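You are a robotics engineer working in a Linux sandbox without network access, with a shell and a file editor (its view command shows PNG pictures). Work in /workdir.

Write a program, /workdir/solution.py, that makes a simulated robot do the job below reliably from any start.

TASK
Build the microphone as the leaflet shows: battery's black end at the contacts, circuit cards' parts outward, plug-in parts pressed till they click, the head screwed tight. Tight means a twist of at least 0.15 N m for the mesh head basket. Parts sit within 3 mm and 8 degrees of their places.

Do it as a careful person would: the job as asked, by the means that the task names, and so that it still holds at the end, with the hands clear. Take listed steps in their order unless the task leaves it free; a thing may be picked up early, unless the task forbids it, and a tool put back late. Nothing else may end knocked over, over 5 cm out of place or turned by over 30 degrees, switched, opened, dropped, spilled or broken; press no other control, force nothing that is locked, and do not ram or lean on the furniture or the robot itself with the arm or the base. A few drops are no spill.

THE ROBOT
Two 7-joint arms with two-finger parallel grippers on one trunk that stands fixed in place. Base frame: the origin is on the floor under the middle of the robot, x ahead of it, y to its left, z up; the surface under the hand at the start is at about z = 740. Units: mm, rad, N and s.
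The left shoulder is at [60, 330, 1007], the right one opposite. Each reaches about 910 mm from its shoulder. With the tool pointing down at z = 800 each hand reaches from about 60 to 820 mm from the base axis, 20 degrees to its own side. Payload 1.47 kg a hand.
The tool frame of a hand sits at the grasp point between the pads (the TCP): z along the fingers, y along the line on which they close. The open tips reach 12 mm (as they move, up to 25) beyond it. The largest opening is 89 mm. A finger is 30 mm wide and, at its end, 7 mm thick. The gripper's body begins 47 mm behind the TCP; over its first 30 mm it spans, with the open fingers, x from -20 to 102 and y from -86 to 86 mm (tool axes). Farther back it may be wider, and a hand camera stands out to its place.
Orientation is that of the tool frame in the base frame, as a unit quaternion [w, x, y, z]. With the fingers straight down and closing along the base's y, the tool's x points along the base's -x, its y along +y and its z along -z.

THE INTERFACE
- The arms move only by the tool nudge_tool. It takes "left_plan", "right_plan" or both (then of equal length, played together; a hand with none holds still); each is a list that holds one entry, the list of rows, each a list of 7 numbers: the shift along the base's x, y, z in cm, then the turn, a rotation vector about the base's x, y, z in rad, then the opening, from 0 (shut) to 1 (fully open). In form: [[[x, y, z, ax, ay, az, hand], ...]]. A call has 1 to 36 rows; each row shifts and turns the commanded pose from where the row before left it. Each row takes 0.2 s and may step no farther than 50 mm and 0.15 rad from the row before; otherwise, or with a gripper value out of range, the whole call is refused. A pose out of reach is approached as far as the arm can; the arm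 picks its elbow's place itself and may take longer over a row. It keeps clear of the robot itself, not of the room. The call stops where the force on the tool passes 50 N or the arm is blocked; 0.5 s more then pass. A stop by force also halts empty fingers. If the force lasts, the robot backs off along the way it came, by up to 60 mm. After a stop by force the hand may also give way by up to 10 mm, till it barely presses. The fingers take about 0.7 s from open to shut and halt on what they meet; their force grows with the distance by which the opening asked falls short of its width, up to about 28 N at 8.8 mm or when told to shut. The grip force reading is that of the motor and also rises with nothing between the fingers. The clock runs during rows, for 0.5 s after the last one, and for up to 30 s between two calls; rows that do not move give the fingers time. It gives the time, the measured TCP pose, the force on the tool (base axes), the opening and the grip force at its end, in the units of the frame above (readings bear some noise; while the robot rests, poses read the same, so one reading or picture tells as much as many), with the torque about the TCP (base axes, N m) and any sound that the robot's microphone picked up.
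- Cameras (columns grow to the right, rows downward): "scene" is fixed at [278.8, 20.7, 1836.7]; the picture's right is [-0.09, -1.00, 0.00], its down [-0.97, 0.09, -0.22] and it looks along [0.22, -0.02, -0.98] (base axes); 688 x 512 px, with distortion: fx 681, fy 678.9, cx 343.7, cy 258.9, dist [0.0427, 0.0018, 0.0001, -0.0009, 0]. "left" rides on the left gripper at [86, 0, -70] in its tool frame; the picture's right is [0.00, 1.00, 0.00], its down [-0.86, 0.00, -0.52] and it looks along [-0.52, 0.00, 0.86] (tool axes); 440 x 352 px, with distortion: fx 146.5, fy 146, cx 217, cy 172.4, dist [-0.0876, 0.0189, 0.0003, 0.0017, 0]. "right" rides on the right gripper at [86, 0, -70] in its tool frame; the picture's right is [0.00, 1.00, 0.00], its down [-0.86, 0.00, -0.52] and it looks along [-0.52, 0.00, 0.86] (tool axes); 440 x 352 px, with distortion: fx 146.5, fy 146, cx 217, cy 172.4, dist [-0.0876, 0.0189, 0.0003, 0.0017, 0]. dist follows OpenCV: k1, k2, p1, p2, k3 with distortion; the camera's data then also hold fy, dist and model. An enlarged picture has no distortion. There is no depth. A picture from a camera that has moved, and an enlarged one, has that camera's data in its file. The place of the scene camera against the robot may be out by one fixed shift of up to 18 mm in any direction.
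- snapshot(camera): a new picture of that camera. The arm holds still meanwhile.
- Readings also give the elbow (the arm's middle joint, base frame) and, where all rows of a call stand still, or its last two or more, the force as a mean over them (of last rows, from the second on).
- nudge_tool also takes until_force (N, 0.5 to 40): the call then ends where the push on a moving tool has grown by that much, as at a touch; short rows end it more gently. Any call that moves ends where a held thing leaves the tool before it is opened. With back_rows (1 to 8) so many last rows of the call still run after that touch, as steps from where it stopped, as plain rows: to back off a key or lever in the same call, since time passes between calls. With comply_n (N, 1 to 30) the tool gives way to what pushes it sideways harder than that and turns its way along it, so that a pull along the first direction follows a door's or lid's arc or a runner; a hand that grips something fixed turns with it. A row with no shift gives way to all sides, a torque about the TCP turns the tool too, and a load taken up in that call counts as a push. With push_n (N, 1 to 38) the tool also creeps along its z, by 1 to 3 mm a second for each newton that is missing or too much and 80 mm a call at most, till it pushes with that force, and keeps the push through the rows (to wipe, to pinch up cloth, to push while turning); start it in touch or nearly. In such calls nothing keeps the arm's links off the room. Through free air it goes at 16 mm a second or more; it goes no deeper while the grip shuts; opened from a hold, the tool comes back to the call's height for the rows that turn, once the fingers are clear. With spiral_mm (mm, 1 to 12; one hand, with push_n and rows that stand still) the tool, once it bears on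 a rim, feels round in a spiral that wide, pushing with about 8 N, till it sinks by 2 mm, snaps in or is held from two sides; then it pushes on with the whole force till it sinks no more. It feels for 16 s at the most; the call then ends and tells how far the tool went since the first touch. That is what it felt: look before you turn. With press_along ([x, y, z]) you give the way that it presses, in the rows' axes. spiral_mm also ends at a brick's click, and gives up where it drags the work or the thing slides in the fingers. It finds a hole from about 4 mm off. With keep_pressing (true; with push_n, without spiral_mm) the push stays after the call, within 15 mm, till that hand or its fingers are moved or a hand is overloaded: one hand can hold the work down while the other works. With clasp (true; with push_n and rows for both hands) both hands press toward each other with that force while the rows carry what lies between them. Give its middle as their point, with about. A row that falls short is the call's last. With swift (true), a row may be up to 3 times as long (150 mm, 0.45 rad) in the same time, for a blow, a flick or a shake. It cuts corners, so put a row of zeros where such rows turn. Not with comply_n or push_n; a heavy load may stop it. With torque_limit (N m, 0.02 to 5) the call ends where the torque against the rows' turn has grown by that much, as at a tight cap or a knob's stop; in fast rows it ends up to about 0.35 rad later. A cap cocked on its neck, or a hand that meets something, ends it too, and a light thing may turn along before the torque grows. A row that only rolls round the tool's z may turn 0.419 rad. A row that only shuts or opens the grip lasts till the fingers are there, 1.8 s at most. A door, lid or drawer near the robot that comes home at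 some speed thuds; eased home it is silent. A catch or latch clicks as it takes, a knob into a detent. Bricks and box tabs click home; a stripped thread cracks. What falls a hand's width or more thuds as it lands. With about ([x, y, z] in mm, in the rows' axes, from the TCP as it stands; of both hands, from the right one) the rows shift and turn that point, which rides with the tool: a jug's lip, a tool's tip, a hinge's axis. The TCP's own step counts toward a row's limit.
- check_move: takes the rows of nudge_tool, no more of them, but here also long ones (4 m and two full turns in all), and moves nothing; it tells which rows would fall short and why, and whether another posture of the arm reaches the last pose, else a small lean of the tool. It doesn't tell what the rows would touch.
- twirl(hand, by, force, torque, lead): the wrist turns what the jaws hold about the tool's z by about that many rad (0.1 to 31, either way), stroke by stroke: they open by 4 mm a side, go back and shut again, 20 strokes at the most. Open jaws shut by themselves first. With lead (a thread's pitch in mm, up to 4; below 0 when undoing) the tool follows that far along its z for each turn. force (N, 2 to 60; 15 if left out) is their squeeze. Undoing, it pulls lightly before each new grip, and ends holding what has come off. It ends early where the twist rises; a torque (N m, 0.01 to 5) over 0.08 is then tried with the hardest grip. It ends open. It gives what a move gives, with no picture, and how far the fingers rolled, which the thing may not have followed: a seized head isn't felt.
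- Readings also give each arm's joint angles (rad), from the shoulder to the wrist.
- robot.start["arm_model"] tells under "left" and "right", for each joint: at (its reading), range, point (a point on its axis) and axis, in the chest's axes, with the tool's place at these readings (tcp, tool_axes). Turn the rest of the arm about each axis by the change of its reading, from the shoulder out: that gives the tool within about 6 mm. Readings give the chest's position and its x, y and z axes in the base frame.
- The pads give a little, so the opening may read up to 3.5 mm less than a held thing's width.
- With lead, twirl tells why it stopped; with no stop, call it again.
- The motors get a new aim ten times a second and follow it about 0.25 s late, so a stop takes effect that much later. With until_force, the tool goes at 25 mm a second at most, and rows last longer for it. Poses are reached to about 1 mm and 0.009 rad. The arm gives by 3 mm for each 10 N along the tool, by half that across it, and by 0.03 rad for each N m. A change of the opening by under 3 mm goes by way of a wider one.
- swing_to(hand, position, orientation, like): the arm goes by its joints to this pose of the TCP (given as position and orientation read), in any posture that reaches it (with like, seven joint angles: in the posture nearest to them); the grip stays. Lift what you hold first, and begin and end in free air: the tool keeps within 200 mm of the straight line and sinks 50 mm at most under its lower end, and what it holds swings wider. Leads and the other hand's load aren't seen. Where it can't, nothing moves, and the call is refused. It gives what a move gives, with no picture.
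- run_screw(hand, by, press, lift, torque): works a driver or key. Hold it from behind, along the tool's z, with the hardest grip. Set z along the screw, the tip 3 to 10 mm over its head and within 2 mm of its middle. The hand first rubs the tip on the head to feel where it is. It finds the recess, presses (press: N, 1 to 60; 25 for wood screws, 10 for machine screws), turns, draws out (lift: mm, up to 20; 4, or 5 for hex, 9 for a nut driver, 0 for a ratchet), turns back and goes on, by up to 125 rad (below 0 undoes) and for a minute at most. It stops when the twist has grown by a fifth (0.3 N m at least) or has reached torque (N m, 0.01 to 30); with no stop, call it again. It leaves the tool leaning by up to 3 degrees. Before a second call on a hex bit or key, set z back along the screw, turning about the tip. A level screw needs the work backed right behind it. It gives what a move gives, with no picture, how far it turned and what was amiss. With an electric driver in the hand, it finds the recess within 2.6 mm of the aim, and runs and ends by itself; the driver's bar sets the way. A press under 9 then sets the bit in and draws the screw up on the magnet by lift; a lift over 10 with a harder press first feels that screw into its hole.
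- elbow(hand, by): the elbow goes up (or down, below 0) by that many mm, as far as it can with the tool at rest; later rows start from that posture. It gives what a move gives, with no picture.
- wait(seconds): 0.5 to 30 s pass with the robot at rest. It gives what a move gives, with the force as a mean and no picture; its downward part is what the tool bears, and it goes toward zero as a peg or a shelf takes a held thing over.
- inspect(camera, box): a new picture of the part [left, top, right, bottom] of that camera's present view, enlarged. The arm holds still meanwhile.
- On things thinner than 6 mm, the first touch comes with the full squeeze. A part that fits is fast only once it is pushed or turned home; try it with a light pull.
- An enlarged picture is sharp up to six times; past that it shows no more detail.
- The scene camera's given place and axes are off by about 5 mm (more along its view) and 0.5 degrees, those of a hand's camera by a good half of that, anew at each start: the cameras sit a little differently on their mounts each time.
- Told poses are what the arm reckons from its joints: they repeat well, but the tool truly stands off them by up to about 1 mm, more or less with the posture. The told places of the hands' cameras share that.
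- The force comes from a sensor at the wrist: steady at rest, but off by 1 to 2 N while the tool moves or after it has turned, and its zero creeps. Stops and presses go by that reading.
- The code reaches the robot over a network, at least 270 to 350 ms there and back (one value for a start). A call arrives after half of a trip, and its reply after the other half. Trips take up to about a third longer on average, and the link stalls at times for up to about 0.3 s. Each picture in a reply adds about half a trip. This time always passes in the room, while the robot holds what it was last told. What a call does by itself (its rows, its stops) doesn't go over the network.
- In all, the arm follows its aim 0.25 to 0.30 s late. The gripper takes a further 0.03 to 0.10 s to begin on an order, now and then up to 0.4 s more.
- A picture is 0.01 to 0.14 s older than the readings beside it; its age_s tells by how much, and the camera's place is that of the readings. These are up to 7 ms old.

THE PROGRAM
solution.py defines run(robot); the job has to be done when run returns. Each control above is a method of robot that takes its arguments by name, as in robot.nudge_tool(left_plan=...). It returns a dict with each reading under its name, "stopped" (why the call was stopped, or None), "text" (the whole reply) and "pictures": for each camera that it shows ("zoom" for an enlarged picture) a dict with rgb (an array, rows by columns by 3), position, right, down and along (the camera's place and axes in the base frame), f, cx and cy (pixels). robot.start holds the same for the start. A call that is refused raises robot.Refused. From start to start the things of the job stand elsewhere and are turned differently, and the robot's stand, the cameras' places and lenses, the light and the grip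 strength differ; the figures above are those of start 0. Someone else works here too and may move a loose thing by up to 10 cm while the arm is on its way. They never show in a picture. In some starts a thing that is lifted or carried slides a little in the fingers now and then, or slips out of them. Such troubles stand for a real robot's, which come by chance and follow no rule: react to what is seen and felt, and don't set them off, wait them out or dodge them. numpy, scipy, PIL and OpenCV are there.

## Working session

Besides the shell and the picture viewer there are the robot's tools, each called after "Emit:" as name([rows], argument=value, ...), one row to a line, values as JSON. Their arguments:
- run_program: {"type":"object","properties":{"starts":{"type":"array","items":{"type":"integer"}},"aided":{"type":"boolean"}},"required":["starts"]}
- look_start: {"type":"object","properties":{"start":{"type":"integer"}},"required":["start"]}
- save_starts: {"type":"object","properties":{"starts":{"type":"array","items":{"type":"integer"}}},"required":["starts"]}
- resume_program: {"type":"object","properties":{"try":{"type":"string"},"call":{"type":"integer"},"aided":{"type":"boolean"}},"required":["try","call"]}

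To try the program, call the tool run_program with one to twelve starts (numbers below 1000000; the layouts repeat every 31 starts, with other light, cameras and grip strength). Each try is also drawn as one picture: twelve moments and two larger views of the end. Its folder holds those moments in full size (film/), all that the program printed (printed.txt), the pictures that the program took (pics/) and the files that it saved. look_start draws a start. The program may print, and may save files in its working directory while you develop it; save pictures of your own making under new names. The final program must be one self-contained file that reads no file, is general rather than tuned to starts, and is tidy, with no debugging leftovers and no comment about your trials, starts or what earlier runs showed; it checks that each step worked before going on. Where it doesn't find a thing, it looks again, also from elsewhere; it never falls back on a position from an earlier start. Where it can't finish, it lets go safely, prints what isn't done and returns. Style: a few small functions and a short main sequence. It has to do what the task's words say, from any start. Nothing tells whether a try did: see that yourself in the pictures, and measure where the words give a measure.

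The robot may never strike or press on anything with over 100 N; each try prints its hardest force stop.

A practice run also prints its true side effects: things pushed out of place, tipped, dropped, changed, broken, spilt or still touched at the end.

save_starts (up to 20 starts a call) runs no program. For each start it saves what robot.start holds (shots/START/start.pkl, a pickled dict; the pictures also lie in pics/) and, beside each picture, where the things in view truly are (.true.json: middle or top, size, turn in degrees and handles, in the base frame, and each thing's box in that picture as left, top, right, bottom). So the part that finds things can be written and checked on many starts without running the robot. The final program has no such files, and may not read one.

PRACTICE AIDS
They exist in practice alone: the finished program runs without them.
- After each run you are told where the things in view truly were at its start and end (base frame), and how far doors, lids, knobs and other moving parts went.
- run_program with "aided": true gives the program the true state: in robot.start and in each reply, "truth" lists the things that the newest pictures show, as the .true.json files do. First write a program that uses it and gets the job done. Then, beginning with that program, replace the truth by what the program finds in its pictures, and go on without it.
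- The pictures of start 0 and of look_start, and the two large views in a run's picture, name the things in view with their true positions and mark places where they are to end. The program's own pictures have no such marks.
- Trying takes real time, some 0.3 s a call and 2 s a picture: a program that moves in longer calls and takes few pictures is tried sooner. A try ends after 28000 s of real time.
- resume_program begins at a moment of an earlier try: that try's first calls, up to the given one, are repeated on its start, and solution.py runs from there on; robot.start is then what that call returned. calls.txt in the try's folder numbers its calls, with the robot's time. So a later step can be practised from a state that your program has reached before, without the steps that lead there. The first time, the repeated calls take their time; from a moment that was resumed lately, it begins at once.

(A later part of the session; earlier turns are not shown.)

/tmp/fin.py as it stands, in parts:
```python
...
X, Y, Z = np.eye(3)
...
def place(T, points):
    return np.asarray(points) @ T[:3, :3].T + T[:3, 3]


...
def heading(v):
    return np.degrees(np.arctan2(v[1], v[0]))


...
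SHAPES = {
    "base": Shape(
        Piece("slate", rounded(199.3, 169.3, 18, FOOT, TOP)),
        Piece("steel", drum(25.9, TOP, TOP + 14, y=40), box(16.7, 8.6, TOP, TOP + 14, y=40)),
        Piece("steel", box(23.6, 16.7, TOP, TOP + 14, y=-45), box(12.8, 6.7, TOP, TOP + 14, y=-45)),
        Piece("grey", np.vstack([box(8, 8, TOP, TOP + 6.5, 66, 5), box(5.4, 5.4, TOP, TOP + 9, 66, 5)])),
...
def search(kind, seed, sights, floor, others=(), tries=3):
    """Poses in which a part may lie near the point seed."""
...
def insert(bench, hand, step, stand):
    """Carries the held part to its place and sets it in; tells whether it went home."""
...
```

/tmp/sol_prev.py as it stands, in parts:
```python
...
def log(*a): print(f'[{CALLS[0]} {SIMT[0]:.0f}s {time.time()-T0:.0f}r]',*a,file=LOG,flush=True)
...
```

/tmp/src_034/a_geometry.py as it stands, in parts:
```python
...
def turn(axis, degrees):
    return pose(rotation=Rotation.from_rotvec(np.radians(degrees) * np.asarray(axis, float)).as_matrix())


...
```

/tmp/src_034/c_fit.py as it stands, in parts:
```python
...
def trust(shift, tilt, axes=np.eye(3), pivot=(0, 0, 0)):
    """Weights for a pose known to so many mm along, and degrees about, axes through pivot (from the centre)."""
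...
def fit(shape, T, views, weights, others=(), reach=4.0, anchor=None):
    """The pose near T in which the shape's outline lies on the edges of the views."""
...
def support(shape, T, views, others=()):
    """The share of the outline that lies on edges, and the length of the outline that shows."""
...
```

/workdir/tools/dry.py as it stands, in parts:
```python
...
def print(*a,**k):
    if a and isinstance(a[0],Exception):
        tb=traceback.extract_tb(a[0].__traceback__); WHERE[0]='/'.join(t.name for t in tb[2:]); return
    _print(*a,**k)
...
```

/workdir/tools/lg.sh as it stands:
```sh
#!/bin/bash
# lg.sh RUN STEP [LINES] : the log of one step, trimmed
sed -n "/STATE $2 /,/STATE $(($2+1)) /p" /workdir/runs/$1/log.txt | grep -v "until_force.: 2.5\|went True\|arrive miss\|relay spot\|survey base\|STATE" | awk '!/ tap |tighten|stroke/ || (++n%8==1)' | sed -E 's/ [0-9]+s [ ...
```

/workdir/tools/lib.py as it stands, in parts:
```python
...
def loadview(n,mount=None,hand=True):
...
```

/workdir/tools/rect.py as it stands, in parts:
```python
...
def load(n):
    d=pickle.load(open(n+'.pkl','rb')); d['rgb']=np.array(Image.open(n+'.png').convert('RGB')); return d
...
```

```bash
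cd /workdir; W=200 tools/lg.sh 035_start41 9 300 | grep -v "until_force\|push 14 {\|] across" | head -60; grep -n "deck" src/b_shapes.py | cut -c1-250
```

```text
[1059] ===== deck left 1.0 43 [ 0. -1.42 6.46] lean 15 slope 14 63
[1064] examine deck ['7878/0.83', '7878/0.83'] 6 sup 0.78 (462.2,415.1,748.4) yaw 169.3 z(0.008,-0.002,1.00) [ 1.92 -0.27 -0.44 0.99 0.32 0.05]
[1066] at part [ 0.1 -0.21 0.07] [-0.1 0.2 -0.1]
[1070] hold [0.79 0.83 0.83] 0.4 43.7 [ 0.46 0.02 -0.96 -0.12 0.42 0.17]
[1076] refit base [0.6 0.63] [ 0.21 0.62 -0.53 0.11 0.07 0.01] [-0.1 -0.37 0.21] (593.0,0.6,748.2) yaw -88.0 z(0.001,-0.002,1.00)
[1079] base across [ 0.58 2.29 0.74 -0.2 0.3 -0.02] [ 0.66 609.54]
[1080] hold X [0.71 0.45 0.46] 0.2 43.7 [-0.78 -0.05 0.55 0.21 0.69 0.19]
[1086] tap 1 height 1.0 [0.58 0.31] [0.1 0. 0.5]
[1102] tap 9 height 1.0 [0.7 1.59] [ 0.5 -0.1 0.6]
[1118] tap 17 height 1.2 [1.4 1.82] [0.3 0.1 0.4]
[1134] tap 25 height 1.1 [0.21 2.31] [0.2 0. 0.3]
[1136] touch: left 9.1 of 8.0 [-0.1 -0.1 0.3]
[1138]  {'push_n': 14.0, 'press_along': [0, 0, -1], 'spiral_mm': 3} {'the left tool went since the first touch': [-15.5, -3.4, -6.4]}
[1138] short [15.6 3.5 6.4 0.01 0. -0.01] [ 1.32 0.74 -0.99 1.57 0.6 0.95 0.27]
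[1140] push 22 {} [-10.2 -0.8 21.3]
[1141] push 30 {} [-13.7 0.5 29.6]
[1142] push 4 {} [-1.3 -1.6 3.7]
[1142] pushed: left 2.5 [] [-1.3 -1.6 3.7] [-14.49 0.9 2.47 -0.75 0.04 0.77]
[1144] SETBACK the deck does not go in
[1150] refit base [0.53 0.58] [ 0.42 0.57 -0.01 0. 0.14 0.03] [-0.09 -0.19 -0.05] (593.3,0.9,748.2) yaw -87.9 z(0.004,-0.001,1.00)
[1153] base across [ 0.45 2.22 1.24 -0.12 0.2 -0.1 ] [ 0.66 607.84]
[1155] hold X [0.25 0.61 0.6 ] 0.2 42.8 [ 1.71 -0.02 -2.22 -0.35 17.71 0.16]
[1175] tap 8 height 1.3 [-0.5 -0.81] [ 0. -0.1 0.5]
[1191] tap 16 height 1.2 [-0.52 -1.62] [ 0.1 -0.1 0.4]
[1207] tap 24 height 1.2 [-0.07 -2.89] [0.1 0.2 0.5]
[1211] touch: left 9.3 of 8.0 [ 0.3 -0.1 0. ]
[1213]  {'push_n': 14.0, 'press_along': [0, 0, -1], 'spiral_mm': 3} {'the left tool went since the first touch': [4.5, 10.1, -0.2]}
[1213] short [ -4.8 -10.2 0.2 -0. 0. 0. ] [ 0.84 0.92 -0.71 0.97 0.57 1.49 0.31]
[1213] pushed: left 9.1 [] [0.3 0.8 8. ] [ 3.63 12.62 9.15 0.2 -0.09 0.13]
[1215] SETBACK the deck does not go in
[1222] refit base [0.63 0.71] [ 1.78 -0.13 0.84 0.12 -0.4 0.02] [-0.06 -0.11 -0.17] (595.0,0.7,748.8) yaw -87.8 z(-0.003,-0.004,1.00)
[1225] base across [-1.08 2.23 -0.56 -0.22 0.72 -0.23] [ 0.65 618.89]
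[1226] hold X [0.69 0.7 0.71] 0.3 42.8 [ 0.11 0.12 -0.06 -0.15 -0.69 0.23]
[1246] tap 7 height 0.5 [0.07 0.62] [0.1 0. 0.5]
[1262] tap 15 height 0.4 [-0.76 1.45] [0.1 0. 0.2]
[1278] tap 23 height 2.4 [-0.75 0.8 ] [0.3 0.1 0.2]
[1284] touch: left 10.5 of 8.0 [-0.2 0. 0.4]
[1286]  {'push_n': 14.0, 'press_along': [0, 0, -1], 'spiral_mm': 3} {'the left tool went since the first touch': [-8.6, -1.0, -3.0]}
[1286] short [ 8.5 1.1 3.3 0. 0.01 -0.03] [ 0.65 0.64 -0.17 1.32 0.07 1.13 -2.56]
[1287] push 4 {} [ 0.1 -1.5 3.3]
[1287] pushed: left 7.4 [] [ 0.1 -1.5 3.3] [-9.49 1.36 7.36 0.09 -0.14 1.9 ]
[1289] SETBACK the deck does not go in
[1289] ===== relay deck 0.5 slope 4
[1292] hold [0.36 0.61 0.7 ] 0.4 42.8 [ 1.18 -0.06 -0.21 0.5 -7.28 9.33]
[1292] SETBACK the deck has shifted in the fingers
[1292] ===== relay deck 0.5 slope 4
[1294] hold [0.74 0.74 0.77] 0.4 42.8 [ 0.04 0.01 -0.04 -0.04 0.02 0.33]
[1295] set down deck 0.5366106942633451 (460.4,-170.0,749.7) yaw 29.6 z(-0.002,0.005,1.00)
[1297] ===== deck right 1.0 43 [1. 1. 6.46] lean 15 slope 15 63
[1303] examine deck ['7746/0.83', '7746/0.83'] 6 sup 0.77 (460.0,-169.0,747.8) yaw 27.1 z(0.002,0.001,1.00) [-0.38 0.97 -1.32 -0.04 0.11 -2.46]
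[1307] at part [ 0.91 -0.06 -0.87] [-0.5 0.1 0.2]
[1311] hold [0.61 0.74 0.75] 0.4 43.1 [ 1.71 0.1 -1. 0.09 0.76 0.39]
[1317] refit base [0.62 0.64] [-1.45 1.47 -1.06 0.06 0.14 -0.32] [-0.32 0.03 -0.39] (593.2,2.2,747.4) yaw -88.2 z(-0.000,-0.004,1.00)
[1320] base across [ 0.62 -0.93 0.57 -0.03 0.09 0.08] [ 0.64 562.3 ]
[1321] hold X [0.68 0.68 0.68] 0.3 43.1 [-1.04 0.01 1.08 -0.12 0.04 0.03]
[1332] touch: left 1.5 of 8.0 [-1.5 -0.5 2.7]
[1334] push 7 {} [-2.4 -1.6 5.8]
[1334] pushed: left 0.4 ['snap'] [-2.4 -1.6 5.8] [-0.34 0.55 0.39 0.16 0.12 -0.25]
[1337] SEATED deck TRUE off [ 0.02 -0.4 1.6 ] yaw -1 tilt 0 foot 131
53:    "deck": Shape(
156:    "deck": Part(2, 0.6, 6, [*all_round(43, (5, 18.5), 15), *all_round(51.8, (0, 4), 45)]),
186:    Step("deck", pose((0, 40, 130)), 8, (0,), True),
```

```bash
cd /workdir; cat src/b_shapes.py | sed -n 1,192p | cut -c1-170; cat tools/show.py | cut -c1-200
```

```text
# ---------------------------------------------------------------- the kit

def rounded(width, depth, radius, z0, z1):
    return np.vstack([lathe((2 * radius, z0), (2 * radius, z1), x=a * (width / 2 - radius), y=b * (depth / 2 - radius),
                            sides=16) for a in (-1, 1) for b in (-1, 1)])


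def softened(size, centre, radius):
    """Corners of a box with rounded edges."""
    cuts = {*itertools.permutations((0, 0.8, 0.8)), *itertools.permutations((0.23, 0.23, 0.8))}
    return np.vstack([box(2, 2, -1, 1) * (np.divide(size, 2) - np.multiply(radius, cut)) for cut in cuts]) + centre


CELL = softened((26.4, 44, 16.9), (0, -2.3, 8.45), 2.2)
TABLE = 740.0
FOOT, TOP = 1.0, 24.0  # heights of the desk base's bottom and top faces
MAT = np.array([845.0, 325.5, 9.0])
MAT_RIM = 2.3  # how far the board under the mat stands out

SHAPES = {
    "base": Shape(
        Piece("slate", rounded(199.3, 169.3, 18, FOOT, TOP)),
        Piece("steel", drum(25.9, TOP, TOP + 14, y=40), box(16.7, 8.6, TOP, TOP + 14, y=40)),
        Piece("steel", box(23.6, 16.7, TOP, TOP + 14, y=-45), box(12.8, 6.7, TOP, TOP + 14, y=-45)),
        Piece("grey", np.vstack([box(8, 8, TOP, TOP + 6.5, 66, 5), box(5.4, 5.4, TOP, TOP + 9, 66, 5)])),
        Piece("steel", lathe((5.9, TOP), (5.9, TOP + 12), (3.7, TOP + 15), x=66, y=-48, sides=16)),
        Piece("steel", lathe((11.6, TOP), (11.6, TOP + 1.8), x=66, y=-48, sides=6)),
        Piece("slate", box(33.4, 16.4, TOP, TOP + 12, -66, -4.65), box(27.6, 13.5, TOP, TOP + 12, -66, -6.1)),
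        Piece("slate", box(33.4, 16.4, TOP, TOP + 12, -66, -45.35), box(27.6, 13.5, TOP, TOP + 12, -66, -43.9))),
    "battery": Shape(
        Piece("yellow", np.minimum(CELL, (np.inf, 9.3, np.inf))),
        Piece("black", np.maximum(CELL, (-np.inf, 9.3, -np.inf))),
        Piece("steel", wheel(7.8, 19.7, 24.2, 8.3, -6.4)),
        Piece("steel", wheel(6.2, 19.7, 24.2, 8.3, 6.4))),
    "rubber ring": Shape(Piece("red", drum(43.3, 0, 13), *bore(27, 0, 13, 1.5, 1.5))),
    "mute cap": Shape(Piece("red", box(17.5, 17.5, 0, 7.2), box(8.5, 8.5, 0, 7.2)), Piece("red", box(17.5, 17.5, 7.2, 14.7))),
    "gain knob": Shape(Piece("steel", lathe((25.3, 0), (25.3, 12), (24.2, 16.6), (22.5, 17.7)), drum(7.5, 0, 12))),
    "battery cover": Shape(Piece("grey", box(40.6, 63.6, 0, 19), box(35, 58.2, 0, 19)),
                           Piece("grey", box(40.4, 63.4, 19, 21.3))),
    "frame": Shape(
        Piece("steel", box(16, 8, 0, 12, tip=2)),
        Piece("steel", lathe((36, 12), (46.8, 24.2), (48, 32.2))),
        Piece("steel", lathe((41.2, 32.2), (41.2, 36.6), (37, 38.3))),
        *[Piece("gold", box(7.1, 15.9, 38.3, 104, x=14.7 * side), box(3, 2.7, 38.3, 104, 12.65 * side, 4.2),
                box(3, 2.7, 38.3, 104, 12.65 * side, -4.2)) for side in (-1, 1)],
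        *[Piece("steel", lathe((3.5, 104), (3.5, 110), (1.6, 112), x=16.45 * side, sides=12)) for side in (-1, 1)]),
    "card": Shape(
        Piece("green", box(27.7, 1.9, 0, 62)),
        Piece("blue", drum(5.4, 20, 32, 5.7, -3.8)),
        Piece("red", box(9, 4.9, 20, 31, -3.1, -3.4)),
        Piece("black", box(14, 2, 37, 43, y=-1.95))),
    "tube": Shape(Piece("teal", drum(47.9, 0, 72), *bore(42, 0, 72, 1.2, 1.2))),
    "deck": Shape(
        Piece("steel", drum(51.7, 0, 4), drum(4.3, 0, 4, 16.45), drum(4.3, 0, 4, -16.45)),
        Piece("steel", drum(43.1, 4, 18.8), drum(39, 4, 18.8)),
        Piece("steel", box(18.5, 13.7, 4, 13), box(10.7, 6.7, 4, 13))),
    "saddle": Shape(
        Piece("black", box(10, 6, 0, 8, tip=1.8)),
        Piece("black", box(17.7, 12.9, 8, 24.9), box(8.7, 4.7, 17, 24.9))),
    "capsule": Shape(
        Piece("gold", box(8, 4, 0, 6.9, tip=1.3)),
        Piece("gold", box(13.8, 8.9, 6.9, 11.5)),
        Piece("steel", wheel(29.7, -4.5, 4.5, 25.1)),
        Piece("gold", wheel(22.9, -4.7, 4.7, 25.1))),
    "brass ring": Shape(Piece("gold", drum(51.5, 0, 7.9), *bore(44.6, 0, 7.9, 1.2, 1.2))),
    "basket": Shape(
        Piece("steel", drum(51.4, 0, 11.9), *bore(44.8, 0, 11.9, 1.4)),
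        Piece("mesh", drum(50.2, 11.9, 56.8), drum(44.8, 11.9, 56.8)),
        Piece("steel", lathe((50.2, 56.8), (49, 60.5), (46.3, 64), (39.4, 68), (28, 71), (10, 72.7)))),
    "pop filter": Shape(
        Piece("black", box(12, 6, 0, 12, tip=1.8)),
        Piece("black", box(19.2, 13.4, 12, 44)),
        Piece("black", drum(7.5, 44, 109)),
        Piece("black", wheel(89.7, -4.9, 4.9, 153), wheel(77.4, -4.9, -1, 153), wheel(77.4, 1, 4.9, 153))),
    "mat": Shape(Piece("mat", box(*MAT[:2], -1, 0))),
    "holders": Shape(
        *[Piece("wood", box(41.8, 16, 0, 13.7, x, 105), box(29, 3, 0, 13.7, x, 105)) for x in (-260, -335)],
        Piece("wood", box(40, 40, 0, 13.7, -175, 100), box(17, 9, 0, 13.7, -175, 100)),
        Piece("wood", box(25.6, 21.6, 0, 9, -375, 0), box(11, 7, 0, 9, -375, 0)),
        Piece("wood", box(25.6, 21.6, 0, 8.6, -330, -90), box(9, 5, 0, 8.6, -330, -90)),
        Piece("wood", drum(50, 0, 12, 185, 5)), Piece("wood", drum(40, 12, 18.5, 185, 5)),
        Piece("wood", box(40, 34, 0, 13.7, 320, 65), box(13, 7, 0, 13.7, 320, 65))),
    "leaflet": Shape(Piece("paper", place(turn(X, -20), box(420, 3, 0, 297))), Piece("paper", box(420, 190, 0, 1, y=100))),
}
MAT_WITH_HOLDERS = Shape(*SHAPES["mat"].pieces, *SHAPES["holders"].pieces)


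class Setback(Exception):
    """A step did not work out."""


class Thing:
    def __init__(self, kind, T=None):
        self.kind, self.shape, self.pose = kind, SHAPES[kind], T
        self.quality, self.examined, self.fast = 0.0, False, False
        self.lost_at, self.not_at, self.leads = None, [], []

    @property
    def centre(self):
        return place(self.pose, self.shape.centre)

    @property
    def corners(self):
        return place(self.pose, self.shape.corners)


class Floor:
    """What things rest on: the table and the mat and, if its pose is given, the desk base and the holders."""

    def __init__(self, mat, base=None):
        self.mat, self.slabs = mat, [(mat, MAT + 2 * MAT_RIM)]
        blocks = [(mat, piece) for piece in SHAPES["holders"].pieces] + [(base, SHAPES["base"].pieces[0])]
        for T, piece in blocks if base is not None else ():
            size = np.ptp(piece.corners, axis=0)
            self.slabs.append((T @ pose(piece.centre + size[2] / 2 * Z), size))

    def height(self, points, margin=0.0):
        """The height under these points, with all slabs widened by margin."""
        z = self.mat[2, 3] - MAT[2]
        for T, size in self.slabs:
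            x, y, above = np.moveaxis(place(inverse(T), points), -1, 0)
            z = np.where((np.abs(x) < size[0] / 2 + margin) & (np.abs(y) < size[1] / 2 + margin), points[..., 2] - above, z)
        return z


# A pinch: a frame in the part whose x is the closing line, the width there, and the patch that the
# pads may hold (from, to along the frame's y; from, to along its z).
Pinch = namedtuple("Pinch", "frame width across heights")
# A part: how many turns about its axis look alike (0 if round), its weight in N, the height of its
# centre of mass, and its pinches.
Part = namedtuple("Part", "turns weight middle pinches")
FRONT, SIDE = np.eye(4), turn(Z, 90)
CARD_PARTS = Pinch(pose(0.4 * X), 16.1, (-5, -2), (20, 31))


def all_round(width, heights, step):
    return [Pinch(turn(Z, degrees), width, (0, 0), heights) for degrees in range(0, 180, step)]


def endwise(length, across, along):
    return Pinch(pose(length / 2 * Z) @ turn(Y, 90), length, across, along)


PARTS = {
    "base": Part(1, 8.0, 12, []),
    "battery": Part(1, 0.5, 8, [Pinch(FRONT, 26.4, (-23, 19), (1, 15.5)), Pinch(SIDE, 48.7, (-9, 9), (5, 12)),
                                endwise(16.6, (-23, 19), (-12, 12))]),
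    "rubber ring": Part(0, 0.15, 6.5, [Pinch(FRONT, 43.7, (0, 0), (0, 13))]),
    "mute cap": Part(4, 0.05, 8, [Pinch(FRONT, 17.8, (-8, 8), (0, 14.5)), endwise(14.8, (-8, 8), (-8, 8))]),
    "gain knob": Part(0, 0.2, 9, [Pinch(FRONT, 25.3, (0, 0), (0, 12))]),
    "battery cover": Part(2, 0.2, 14, [Pinch(FRONT, 40.6, (-31, 31), (0, 21)), Pinch(SIDE, 63.6, (-20, 20), (0, 21))]),
    "frame": Part(2, 1.2, 38, [Pinch(SIDE, 16, (-18, 18), (40, 104)), Pinch(FRONT, 36.5, (-8, 8), (40, 104)),
                               *all_round(48, (24.2, 32.2), 20)]),
    "card": Part(1, 0.1, 30, [Pinch(SIDE, 2, (-14, 14), (50, 62)), Pinch(FRONT, 27.8, (-1, 1), (14, 62)), CARD_PARTS]),
    "tube": Part(0, 1.0, 36, [Pinch(FRONT, 48, (0, 0), (0, 72))]),
    "deck": Part(2, 0.6, 6, [*all_round(43, (5, 18.5), 15), *all_round(51.8, (0, 4), 45)]),
    "saddle": Part(2, 0.05, 15, [Pinch(SIDE, 13, (-8.5, 8.5), (8, 25)), Pinch(FRONT, 17.8, (-6, 6), (8, 25)),
                                 endwise(25, (-3, 3), (-4, 4))]),
    "capsule": Part(2, 0.2, 23, [Pinch(SIDE, 9.8, (-10, 10), (16, 36)), endwise(40, (-2, 2), (-2, 2)),
                                 *[Pinch(pose(25.1 * Z) @ turn(Y, a), 29.9, (-4.5, 4.5), (0, 0)) for a in (0, 20, 40)]]),
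    "brass ring": Part(0, 0.4, 4, [Pinch(FRONT, 51.6, (0, 0), (0, 8))]),
    "basket": Part(0, 0.6, 36, [Pinch(FRONT, 50.8, (0, 0), (13, 58))]),
    "pop filter": Part(2, 0.4, 115, [Pinch(SIDE, 10, (-10, 10), (190, 197)), Pinch(SIDE, 14, (-9, 9), (12, 44)),
                                     Pinch(FRONT, 20, (-6, 6), (12, 44)), *all_round(7.6, (46, 106), 20)]),
}
REVERSIBLE = ("rubber ring", "tube", "brass ring")

# Where parts stand in their holders, on the mat.
HELD = [("card", pose((-260, 105.3, 0)) @ turn(X, 2)), ("card", pose((-335, 105.3, 0)) @ turn(X, 2)),
        ("brass ring", pose((185, 5, 12))), ("pop filter", pose((320, 65, 2)))]

# A step of the leaflet: the part, its place on the base, how far above that it first touches, how
# far above it the fingers may let go (the least first), and whether it clicks.
Step = namedtuple("Step", "kind seat entry drops clicks")

STEPS = [
    Step("battery", pose((-66, -25.3, TOP)), 12, (6, 8), False),
    Step("rubber ring", pose((0, 40, TOP)), 14, (0,), False),
    Step("mute cap", pose((66, 5, TOP + 2)), 7, (0,), True),
    Step("gain knob", pose((66, -48, TOP + 3)), 12, (0,), True),
    Step("battery cover", pose((-66, -25, TOP)), 12, (0,), True),
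    Step("frame", pose((0, 40, 26)), 12, (0,), True),
    Step("card", pose((0, 35.8, 64.3)), 66, (22, 34, 46), False),
    Step("card", pose((0, 44.2, 64.3)) @ turn(Z, 180), 66, (22, 34, 46), False),
    Step("tube", pose((0, 40, 58.2)), 76, (0,), False),
    Step("deck", pose((0, 40, 130)), 8, (0,), True),
    Step("saddle", pose((0, 40, 136)), 8, (0,), True),
    Step("capsule", pose((0, 40, 154)), 7, (0,), True),
    Step("brass ring", pose((0, 40, 134)), 15, (2,), False),
    Step("basket", pose((0, 40, 142)), 7, (7,), False),
    Step("pop filter", pose((0, -45, 26)), 12, (0,), True),
]
__name__='x'
exec(open('/workdir/tools/det.py').read())
# show.py RUN name[:key]... : dumped views with the fitted outline
run='runs/'+sys.argv[1]; ims=[]
for a in sys.argv[2:]:
    n,*key=a.split(':'); v=loadview(f'{run}/{n}'); d=v.d
    if n.startswith('site'):
        s=Shape(*SHAPES['base'].pieces,*[p.moved(seat) for k,seat in d['built'] for p in SHAPES[k].pieces]); items=[(s,d['T'])]
    elif 'kind' in d: items=[(SHAPES[d['kind']],d[k]) for k in key or ['T'] if k in d]
    else: items=[]
    im=overlay(v,items,2,None,.65); im=cv2.resize(im,(800,int(800*im.shape[0]/im.shape[1])),interpolation=cv2.INTER_AREA)[:640]
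    im=np.vstack([im,np.zeros((640-len(im),800,3),'u1')]); cv2.putText(im,a,(5,20),0,.6,(255,255,255),2); ims.append(im)
while len(ims)%2: ims.append(ims[0]*0)
cv2.imwrite('view/a.png',np.vstack([np.hstack(ims[i:i+2]) for i in range(0,len(ims),2)])[...,::-1])
```

```bash
cd /workdir; export OMP_NUM_THREADS=1 OPENBLAS_NUM_THREADS=1; cat > /tmp/deck.py <<'E'
import sys,pickle,glob,re
sys.path.insert(0,'/tmp')
from fin import *
np.set_printoptions(precision=2,suppress=True,linewidth=200)
for run in sorted(glob.glob('runs/03[345]*')):
    L=open(run+'/log.txt').read()
    for f in sorted(glob.glob(run+'/hold_*.pkl'),key=lambda s:int(re.findall(r'\d+',s)[-1])):
        d=pickle.load(open(f,'rb'))
        if d['kind']!='deck': continue
        n=int(re.findall(r'\d+',f)[-1])
        m=re.search(r'\[%d [^\]]*\] hold X.*?touch: left (\S+)'%n,L,re.S)
        if not m: continue
        taps=re.findall(r' tap (\d+) ',m.group(0))
        t=d['truth']['capsule deck'][0]; fr=d['truth'].get('microphone frame',[{}])[0]; b=d['truth']['microphone desk base'][0]
        T=d['T']; c=place(T,SHAPES['deck'].centre)
        by=float(re.findall(r'refit base.*yaw (\S+)',L[:m.start()])[-1])
        w=lambda a:(a+90)%180-90
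        print(run[5:],n,'taps',taps[-1] if taps else 0,'left',m.group(1),'est-true',c-t['centre'],'yaw err %.1f'%w(heading(T[:3,0])-t['yaw']),'tilt',t['tilt'],'base yaw err %.1f'%w(by-b['yaw']),'frame-base %.1f'%w(fr.get('yaw',np.nan)-b['yaw']))
E
python3 /tmp/deck.py
```

```text
034_start34 491 taps 3 left 1.0 est-true [0.54 0.05 0.16] yaw err -0.5 tilt 0 base yaw err -0.4 frame-base 0.0
034_start35 473 taps 1 left 1.6 est-true [ 0.11 -0.43 -0.64] yaw err 0.3 tilt 0 base yaw err 0.1 frame-base 0.0
034_start36 563 taps 2 left 2.2 est-true [0.46 0.09 0.94] yaw err -0.8 tilt 1 base yaw err -0.3 frame-base 1.0
034_start43 485 taps 4 left 0.9 est-true [-0.43  0.23 -0.15] yaw err -0.4 tilt 1 base yaw err 0.1 frame-base 0.0
034_start44 539 taps 2 left 0.9 est-true [-0.3  -1.24  0.64] yaw err -0.8 tilt 2 base yaw err -0.1 frame-base 0.0
034_start48 549 taps 1 left 0.9 est-true [ 1.19  1.5  -1.06] yaw err 0.3 tilt 1 base yaw err 0.3 frame-base 1.0
035_start37 652 taps 1 left 0.7 est-true [ 0.4   0.27 -1.71] yaw err 0.4 tilt 0 base yaw err 0.5 frame-base 0.0
035_start39 674 taps 25 left 8.3 est-true [0.09 1.05 1.12] yaw err -10.2 tilt 0 base yaw err -0.9 frame-base 0.0
035_start39 745 taps 16 left 9.0 est-true [ 0.5   0.1  -0.34] yaw err -9.9 tilt 0 base yaw err -0.6 frame-base 0.0
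035_start39 796 taps 25 left 8.9 est-true [ 1.77 -0.12  0.42] yaw err -11.7 tilt 0 base yaw err -0.6 frame-base 0.0
035_start39 886 taps 25 left 8.6 est-true [ 1.01  0.48 -0.91] yaw err -8.2 tilt 1 base yaw err -0.8 frame-base 0.0
035_start39 960 taps 25 left 7.6 est-true [ 0.6   0.1  -0.32] yaw err -10.7 tilt 17 base yaw err -0.7 frame-base 0.0
035_start39 1032 taps 25 left 8.2 est-true [ 0.81  0.07 -1.17] yaw err -11.8 tilt 8 base yaw err -0.6 frame-base 0.0
035_start39 1128 taps 1 left 2.3 est-true [-0.06  0.08 -0.5 ] yaw err 0.4 tilt 1 base yaw err -0.2 frame-base 0.0
035_start41 1080 taps 25 left 9.1 est-true [ 0.22 -0.36 -0.21] yaw err 5.1 tilt 0 base yaw err 0.0 frame-base 0.0
035_start41 1155 taps 25 left 9.3 est-true [ 0.23 -0.62 -0.3 ] yaw err 12.0 tilt 17 base yaw err 0.1 frame-base 0.0
035_start41 1226 taps 25 left 10.5 est-true [ 0.1  -0.47  0.51] yaw err 12.8 tilt 1 base yaw err 0.2 frame-base 0.0
035_start41 1321 taps 2 left 1.5 est-true [-0.04  1.09 -0.68] yaw err 0.1 tilt 0 base yaw err -0.2 frame-base 0.0
035_start45 784 taps 1 left 0.3 est-true [ 0.63  0.89 -1.35] yaw err 1.0 tilt 0 base yaw err 0.0 frame-base 0.0
```

```bash
cd /workdir; export OMP_NUM_THREADS=1 OPENBLAS_NUM_THREADS=1; cat > /tmp/deck2.py <<'E'
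import sys,pickle,glob,re
sys.path.insert(0,'/tmp')
from fin import *
np.set_printoptions(precision=2,suppress=True,linewidth=200)
w=lambda a:(a+90)%180-90
for run in sorted(glob.glob('runs/02[4-9]*')+glob.glob('runs/03[345]*')):
    out=[]
    for f in sorted(glob.glob(run+'/hold_*.pkl')+glob.glob(run+'/exam_*_1.pkl'),key=lambda s:int(re.findall(r'_(\d+)',s.split('/')[-1])[0])):
        d=pickle.load(open(f,'rb'))
        if d['kind']!='deck' or 'capsule deck' not in d['truth']: continue
        t=d['truth']['capsule deck'][0]; T=d['T']
        s='%s%s:%.0f'%(f.split('/')[-1][0],re.findall(r'_(\d+)',f.split('/')[-1])[0],w(heading(T[:3,0])-t['yaw']))
        if t['tilt']>25: s+='(t%d)'%t['tilt']
        if 'hold' in f: s+='@%.0f'%(heading(T[:3,:3].T@d['tool'][:3,1])%180)
        out.append(s)
    if out: print(run[5:],' '.join(out))
E
python3 /tmp/deck2.py; python3 tools/show.py 035_start41 exam_1064_1 hold_1070 across_1079 hold_1226
```

```text
024_start1 e383:-1 h391:0@90 h398:-1@90
024_start2 e522:-0 h530:-0@45 h537:-1@45
025_start3 e473:-1 h481:-1@135 h488:-0@135
025_start9 e471:0 h477:-1@45 h484:-0@45
027_start11 e389:0 h397:0@135 h404:0@135
027_start13 e734:-0 e739:-0 h747:-0@45 h754:-0@45
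027_start17 e459:-0 h467:-0@0 h474:0@0
027_start5 e568:0 h574:-1@45 h581:-0@45
028_start10 e455:0 h461:0@45 h469:-0@45
028_start12 e436:0 e480:1 h486:-0@180 h493:0@180
028_start14 e435:-0 h440:0@45 h447:-0@45
028_start3 e411:-0 h419:3@135 h426:6@135
028_start4 e459:1 h467:-0@0 h474:1@180
028_start9 e456:1 h462:0@45 h469:-0@45
029_start15 e590:-0 h598:0@0 h605:0@0
029_start16 e525:1 e561:-0 h566:0@135 h573:0@135
029_start18 e956:-0 h964:-0@75 h971:-0@75
029_start6 e730:0 e735:0 h743:1@180 h750:0@0
029_start7 e768:0 h776:0@75 e824:0 h832:0@135 h839:1@135
029_start8 e653:1 h661:1@180 e726:-90 e879:6 e934:-89 e1138:89 e1288:-5 e1294:2 e1299:88
033_start31 e403:-0 h409:-0@45 h416:-1@45
033_start35 e547:0 h553:0@0 h560:-6@180 h630:-13@180 h696:-13@180 h757:-13@180 e765:-0 e769:-0 h776:-0@90 h783:-0@90
033_start36 e605:-0 h612:0@45 h619:-0@45
033_start42 e435:0 h442:-1@180 h449:-1@180
033_start52 e427:-0 e432:-0 h439:-0@90 h446:0@90
033_start55 e429:1 h438:2@60 h446:1@60
034_start34 e472:-1 h481:-1@135 h491:-0@165
034_start35 e457:0 h463:1@0 h473:0@56
034_start36 e546:-0 h553:-0@45 h563:-1@150
034_start43 e469:0 h475:-0@90 h485:-0@95
034_start44 e523:-0 h529:-1@45 h539:-1@78
034_start48 e481:-0 e533:0 h539:0@135 h549:0@170
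035_start32 e704:-0 h710:0@90
035_start37 e634:0 h642:0@150 h652:0@5
035_start39 e580:-1 h587:-1@15 e635:-0(t159) h644:-0(t159)@0 h646:0(t106)@0 e655:2(t105) h664:2(t106)@180 h674:-10@150 h745:-10@100 h796:-12@99 h859:4(t106)@180 e868:1(t105) h875:2(t107)@180 h886:-8@80 h960:-11@80 h1032:-12@80 h1097:-12@180 e1105:-0 e1109:-0 h1118:-0@135 h1128:0@165
035_start41 e1064:0 h1070:0@0 h1080:5@175 h1155:12@176 h1226:13@76 h1292:3@10 h1294:3@10 e1303:0 h1311:0@135 h1321:0@166
035_start45 e765:0 h774:0@90 h784:1@15 e803:1
```

View /workdir/view/a.png

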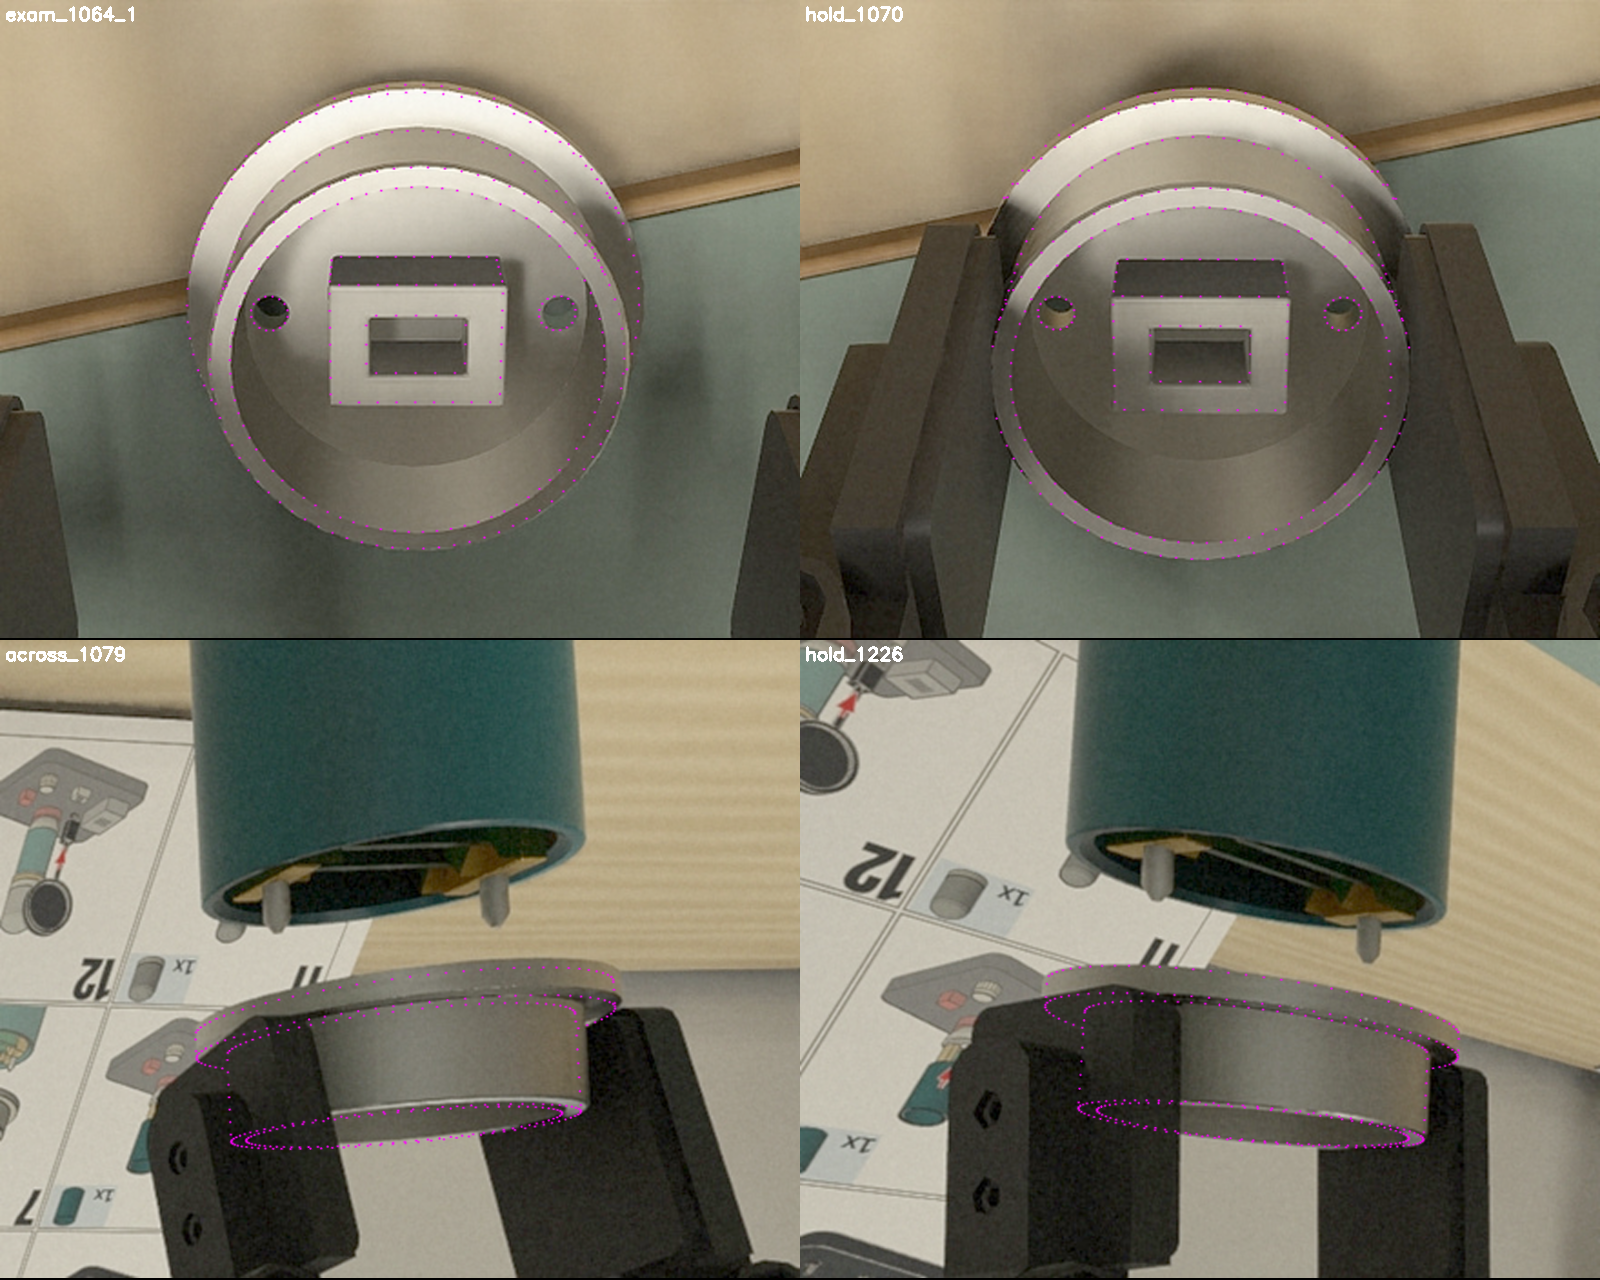

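```bash
cd /workdir; export OMP_NUM_THREADS=1 OPENBLAS_NUM_THREADS=1; cat tools/det.py | head -20 | cut -c1-200; cat > /tmp/deck3.py <<'E'
import sys,pickle,glob,re
sys.path.insert(0,'/tmp')
from fin import *
np.set_printoptions(precision=2,suppress=True,linewidth=200)
w=lambda a:(a+90)%180-90
NAMES={'deck':'capsule deck','pop filter':'pop filter','frame':'microphone frame','capsule':'microphone capsule'}
rows={k:[] for k in NAMES}
for run in sorted(glob.glob('runs/02[4-9]*')+glob.glob('runs/03[345]*')):
    for f in sorted(glob.glob(run+'/hold_*.pkl'),key=lambda s:int(re.findall(r'_(\d+)',s.split('/')[-1])[0])):
        d=pickle.load(open(f,'rb')); k=d['kind']
        if k not in NAMES or NAMES[k] not in d['truth']: continue
        t=d['truth'][NAMES[k]][0]; T=d['T']
        if t['tilt']>25: continue
        e=w(heading(T[:3,0])-t['yaw'])
        rows[k].append((run[5:]+f[-8:-4],e,(heading(T[:3,:3].T@d['tool'][:3,1])+e)%180,d['opening']))
print('deck',sorted({(round(r[2]),r[3]) for r in rows['deck'] if not (r[0][:3] in('034','035'))}))
for k in ('pop filter','frame','capsule'): print(k,len(rows[k]),[(r[0],round(r[1]),r[3]) for r in rows[k] if abs(r[1])>2.5])
E
python3 /tmp/deck3.py; sed -n '/^def trust/,/^def support/p' src/c_fit.py; sed -n '/^def support/,/^def /p' src/c_fit.py
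```

```text
exec(open('/workdir/tools/surv.py').read())
os.chdir('/tmp'); exec(open('/workdir/dev/rec.py').read()); os.chdir('/workdir')
def log(*a): print(*a,flush=True)
def dumpview(*a,**k): pass
class FakeRobot:
    Refused=RuntimeError
    def __init__(s,n): s.start=pickle.load(open(f'/workdir/shots/{n}/start.pkl','rb'))
def alltruth(n):
    th={}
    for c in ['scene','left','right']:
        for t in json.load(open(f'/workdir/shots/{n}/pics/000_{c}.true.json'))['things']: th[(t['name'],tuple(t['centre']))]=t
    TRUTH.clear()
    for t in th.values(): TRUTH.setdefault(t['name'],[]).append(t)
def detect(run,show=None,which=1):
    t0=time.time(); n=int(run.split('start')[1])%31; b=Bench(FakeRobot(n%20)); alltruth(n) if n<20 else TRUTH.clear()
    name=lambda h:(sorted(glob.glob(f'{run}/over_{h}_*.pkl'),key=lambda f:int(f.split('_')[-1][:-4])) or [f'{run}/{h}.pkl']*2)[which][:-4]
    hv=[(h,loadview(name(h.name))) for h in b.hands]
    for h,v in hv: h.white=mat_tint(v)
    S=[Sight(v,h.white,np.array([600,0,749])) for h,v in hv]
    b.set_mat(find_mat(S)); b.leaflet.pose=find_leaflet(S,b.mat)
deck [(0, 43.5), (0, 43.6), (0, 43.7), (1, 43.5), (1, 43.6), (44, 43.1), (44, 43.2), (44, 43.6), (44, 43.7), (45, 43.1), (45, 43.2), (45, 43.5), (45, 43.6), (45, 43.7), (46, 43.7), (62, 42.8), (75, 43.5), (75, 43.6), (90, 42.8), (90, 42.9), (91, 42.9), (134, 43.6), (135, 43.5), (139, 43.2), (142, 42.8), (167, 42.8), (174, 43.5), (179, 43.7), (180, 43.6), (180, 43.7)]
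pop filter 64 [('033_start36_981', 5, 7.6), ('034_start36_804', 4, 50.4), ('034_start43_732', -3, 37.5)]
frame 74 [('029_start6_315', -4, 36.8)]
capsule 45 [('027_start13_843', 11, 29.5), ('029_start15_783', 3, 30.0)]
def trust(shift, tilt, axes=np.eye(3), pivot=(0, 0, 0)):
    """Weights for a pose known to so many mm along, and degrees about, axes through pivot (from the centre)."""
    weights, lever = np.zeros((6, 6)), np.eye(6)
    lever[:3, 3:] = np.cross(np.eye(3), pivot).T
    weights[:3, :3] = axes @ np.diag(np.ones(3) / np.square(shift)) @ axes.T
    weights[3:, 3:] = axes @ np.diag(np.ones(3) / np.square(np.radians(tilt))) @ axes.T
    return lever.T @ weights @ lever


def match_edges(view, shape, T, others, reach):
    """Edges within reach (mm) of a shape's outline: offsets in mm, clarities, lengths, and how the
    outline shifts with a step of the shape, with its size and with a step of the camera in the tool's axes."""
    points, uv, normals, lengths = view.outline(shape, T, others)
    if not len(points):
        return np.zeros((0, 4)), np.zeros((0, 4)), lengths, np.zeros((0, 13))
    centre, R, tool_axes = place(T, shape.centre), view.camera[:3, :3], view.tool[:3, :3]
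    scale = np.median(view.scale(points))
    offsets, clarity = view.edges_near(uv, normals, int(max(3, reach * scale)))
    flat = (uv - view.centre) / view.f
    way = np.c_[normals, -np.sum(normals * flat, axis=1)] @ R.T
    way *= (view.f / scale / ((points - view.eye) @ R[:, 2]))[:, None]
    slopes = np.c_[way, np.cross(points - centre, way), np.sum((points - centre) * way, axis=1) / shape.radius,
                   -way @ tool_axes, -np.cross(points - view.eye, way) @ tool_axes]
    return offsets / scale, clarity, lengths, slopes


def solve_step(matches, spreads, weights, pull):
    """The step that brings the outlines onto their edges, against a prior that pulls toward a step."""
    offsets, clarity, lengths, slopes = (np.concatenate(part) for part in zip(*matches))
    slopes, step = slopes[:, :len(pull)], np.zeros(len(pull))
    for spread in spreads:
        belief = clarity * np.exp(-0.5 * ((offsets - (slopes @ step)[:, None]) / spread) ** 2)
        belief *= (0.1 * lengths / (belief.sum(axis=1) + 0.15))[:, None] / max(spread, 0.3) ** 2
        step = np.linalg.solve(slopes.T @ (belief.sum(axis=1)[:, None] * slopes) + weights,
                               slopes.T @ (belief * offsets).sum(axis=1) + weights @ pull)
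    return step


def edge_stages(views, point, reach):
    """Pairs of search reach and spreads, from coarse to as fine as the pictures allow."""
    finest = max(0.22, 0.7 / max(view.scale(point) for view in views))
    widths = [w for w in (8.0, 4.0, 2.0, 1.0) if 2.5 * finest < w <= max(reach, 1.0)]
    return [(w * 1.5, np.geomspace(w / 2, w / 4, 6)) for w in widths] + [(4 * finest, [finest] * 6)]


def fit(shape, T, views, weights, others=(), reach=4.0, anchor=None):
    """The pose near T in which the shape's outline lies on the edges of the views."""
    anchor = T if anchor is None else anchor
    for width, spreads in edge_stages(views, place(T, shape.centre), reach):
        matches = [match_edges(view, shape, T, others, width) for view in views]
        pull = np.r_[difference(T, anchor, shape.centre), 0]
        T = nudged(T, solve_step(matches, spreads, block_diag(weights, SIZE_WEIGHT), pull)[:6], shape.centre)
    return T


def support(shape, T, views, others=()):
def support(shape, T, views, others=()):
    """The share of the outline that lies on edges, and the length of the outline that shows."""
    found = total = 0.0
    for view in views:
        spread = max(0.35, 0.8 / view.scale(place(T, shape.centre)))
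        offsets, clarity, lengths, _ = match_edges(view, shape, T, others, 2.5 * spread)
        found += lengths @ (clarity * np.exp(-0.5 * (offsets / spread) ** 2)).max(axis=1, initial=0)
        total += lengths.sum()
    return found / max(total, 1.0), total


def fit_mount(shape, T, views, fingers):
```

```bash
cd /workdir; export OMP_NUM_THREADS=1 OPENBLAS_NUM_THREADS=1; grep -n "def loadview" -A8 tools/surv.py | cut -c1-200; cat > /tmp/deck4.py <<'E'
__name__='x'
exec(open('/workdir/tools/det.py').read())
w=lambda a:(a+90)%180-90
for n in ['033_start35/hold_553','033_start35/hold_560','033_start35/hold_630','033_start35/hold_696','035_start41/hold_1292','035_start39/hold_1097','035_start39/hold_859','028_start3/hold_426','033_start55/hold_446','033_start31/hold_416','029_start18/hold_971','033_start42/hold_449']:
    v=loadview('runs/'+n); d=v.d; s=SHAPES['deck']; t=d['truth']['capsule deck'][0]
    out=[]
    for roll in (0,-12,-6,6,12):
        T=fit(s,d['T']@turn(Z,roll),[v],trust(0.5,(1,1,5)),reach=2.0 if roll else 1)
        out.append('%.2f/%.0f'%(support(s,T,[v])[0],w(heading(T[:3,0])-t['yaw'])))
    print(n,'%.2f/%.0f'%(support(s,d['T'],[v])[0],w(heading(d['T'][:3,0])-t['yaw'])),'len %.0f'%support(s,d['T'],[v])[1],out)
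E
python3 /tmp/deck4.py
```

```text
033_start35/hold_553 0.76/0 len 551 ['0.76/0', '0.76/-0', '0.76/0', '0.76/1', '0.76/1']
033_start35/hold_560 0.72/-6 len 550 ['0.78/-0', '0.70/-8', '0.78/-0', '0.78/0', '0.79/0']
033_start35/hold_630 0.63/-13 len 463 ['0.65/-11', '0.60/-24', '0.62/-16', '0.68/-2', '0.69/-0']
033_start35/hold_696 0.72/-13 len 466 ['0.74/-9', '0.67/-24', '0.72/-13', '0.78/-1', '0.78/-0']
035_start41/hold_1292 0.70/3 len 524 ['0.70/1', '0.71/-1', '0.71/-0', '0.70/1', '0.64/9']
035_start39/hold_1097 0.83/-12 len 303 ['0.84/-12', '0.83/-24', '0.84/-18', '0.83/-6', '0.84/0']
035_start39/hold_859 0.78/4 len 217 ['0.80/3', '0.78/7', '0.79/5', '0.81/2', '0.82/0']
028_start3/hold_426 0.54/6 len 539 ['0.56/2', '0.57/0', '0.56/1', '0.56/3', '0.53/9']
033_start55/hold_446 0.74/1 len 367 ['0.74/2', '0.75/-11', '0.75/-6', '0.74/8', '0.74/14']
033_start31/hold_416 0.77/-1 len 555 ['0.77/-1', '0.77/-1', '0.77/-1', '0.78/-0', '0.77/0']
029_start18/hold_971 0.82/-0 len 435 ['0.83/0', '0.82/-10', '0.82/-1', '0.83/2', '0.80/10']
033_start42/hold_449 0.78/-1 len 550 ['0.79/-1', '0.79/-1', '0.79/-1', '0.79/-0', '0.79/0']
```

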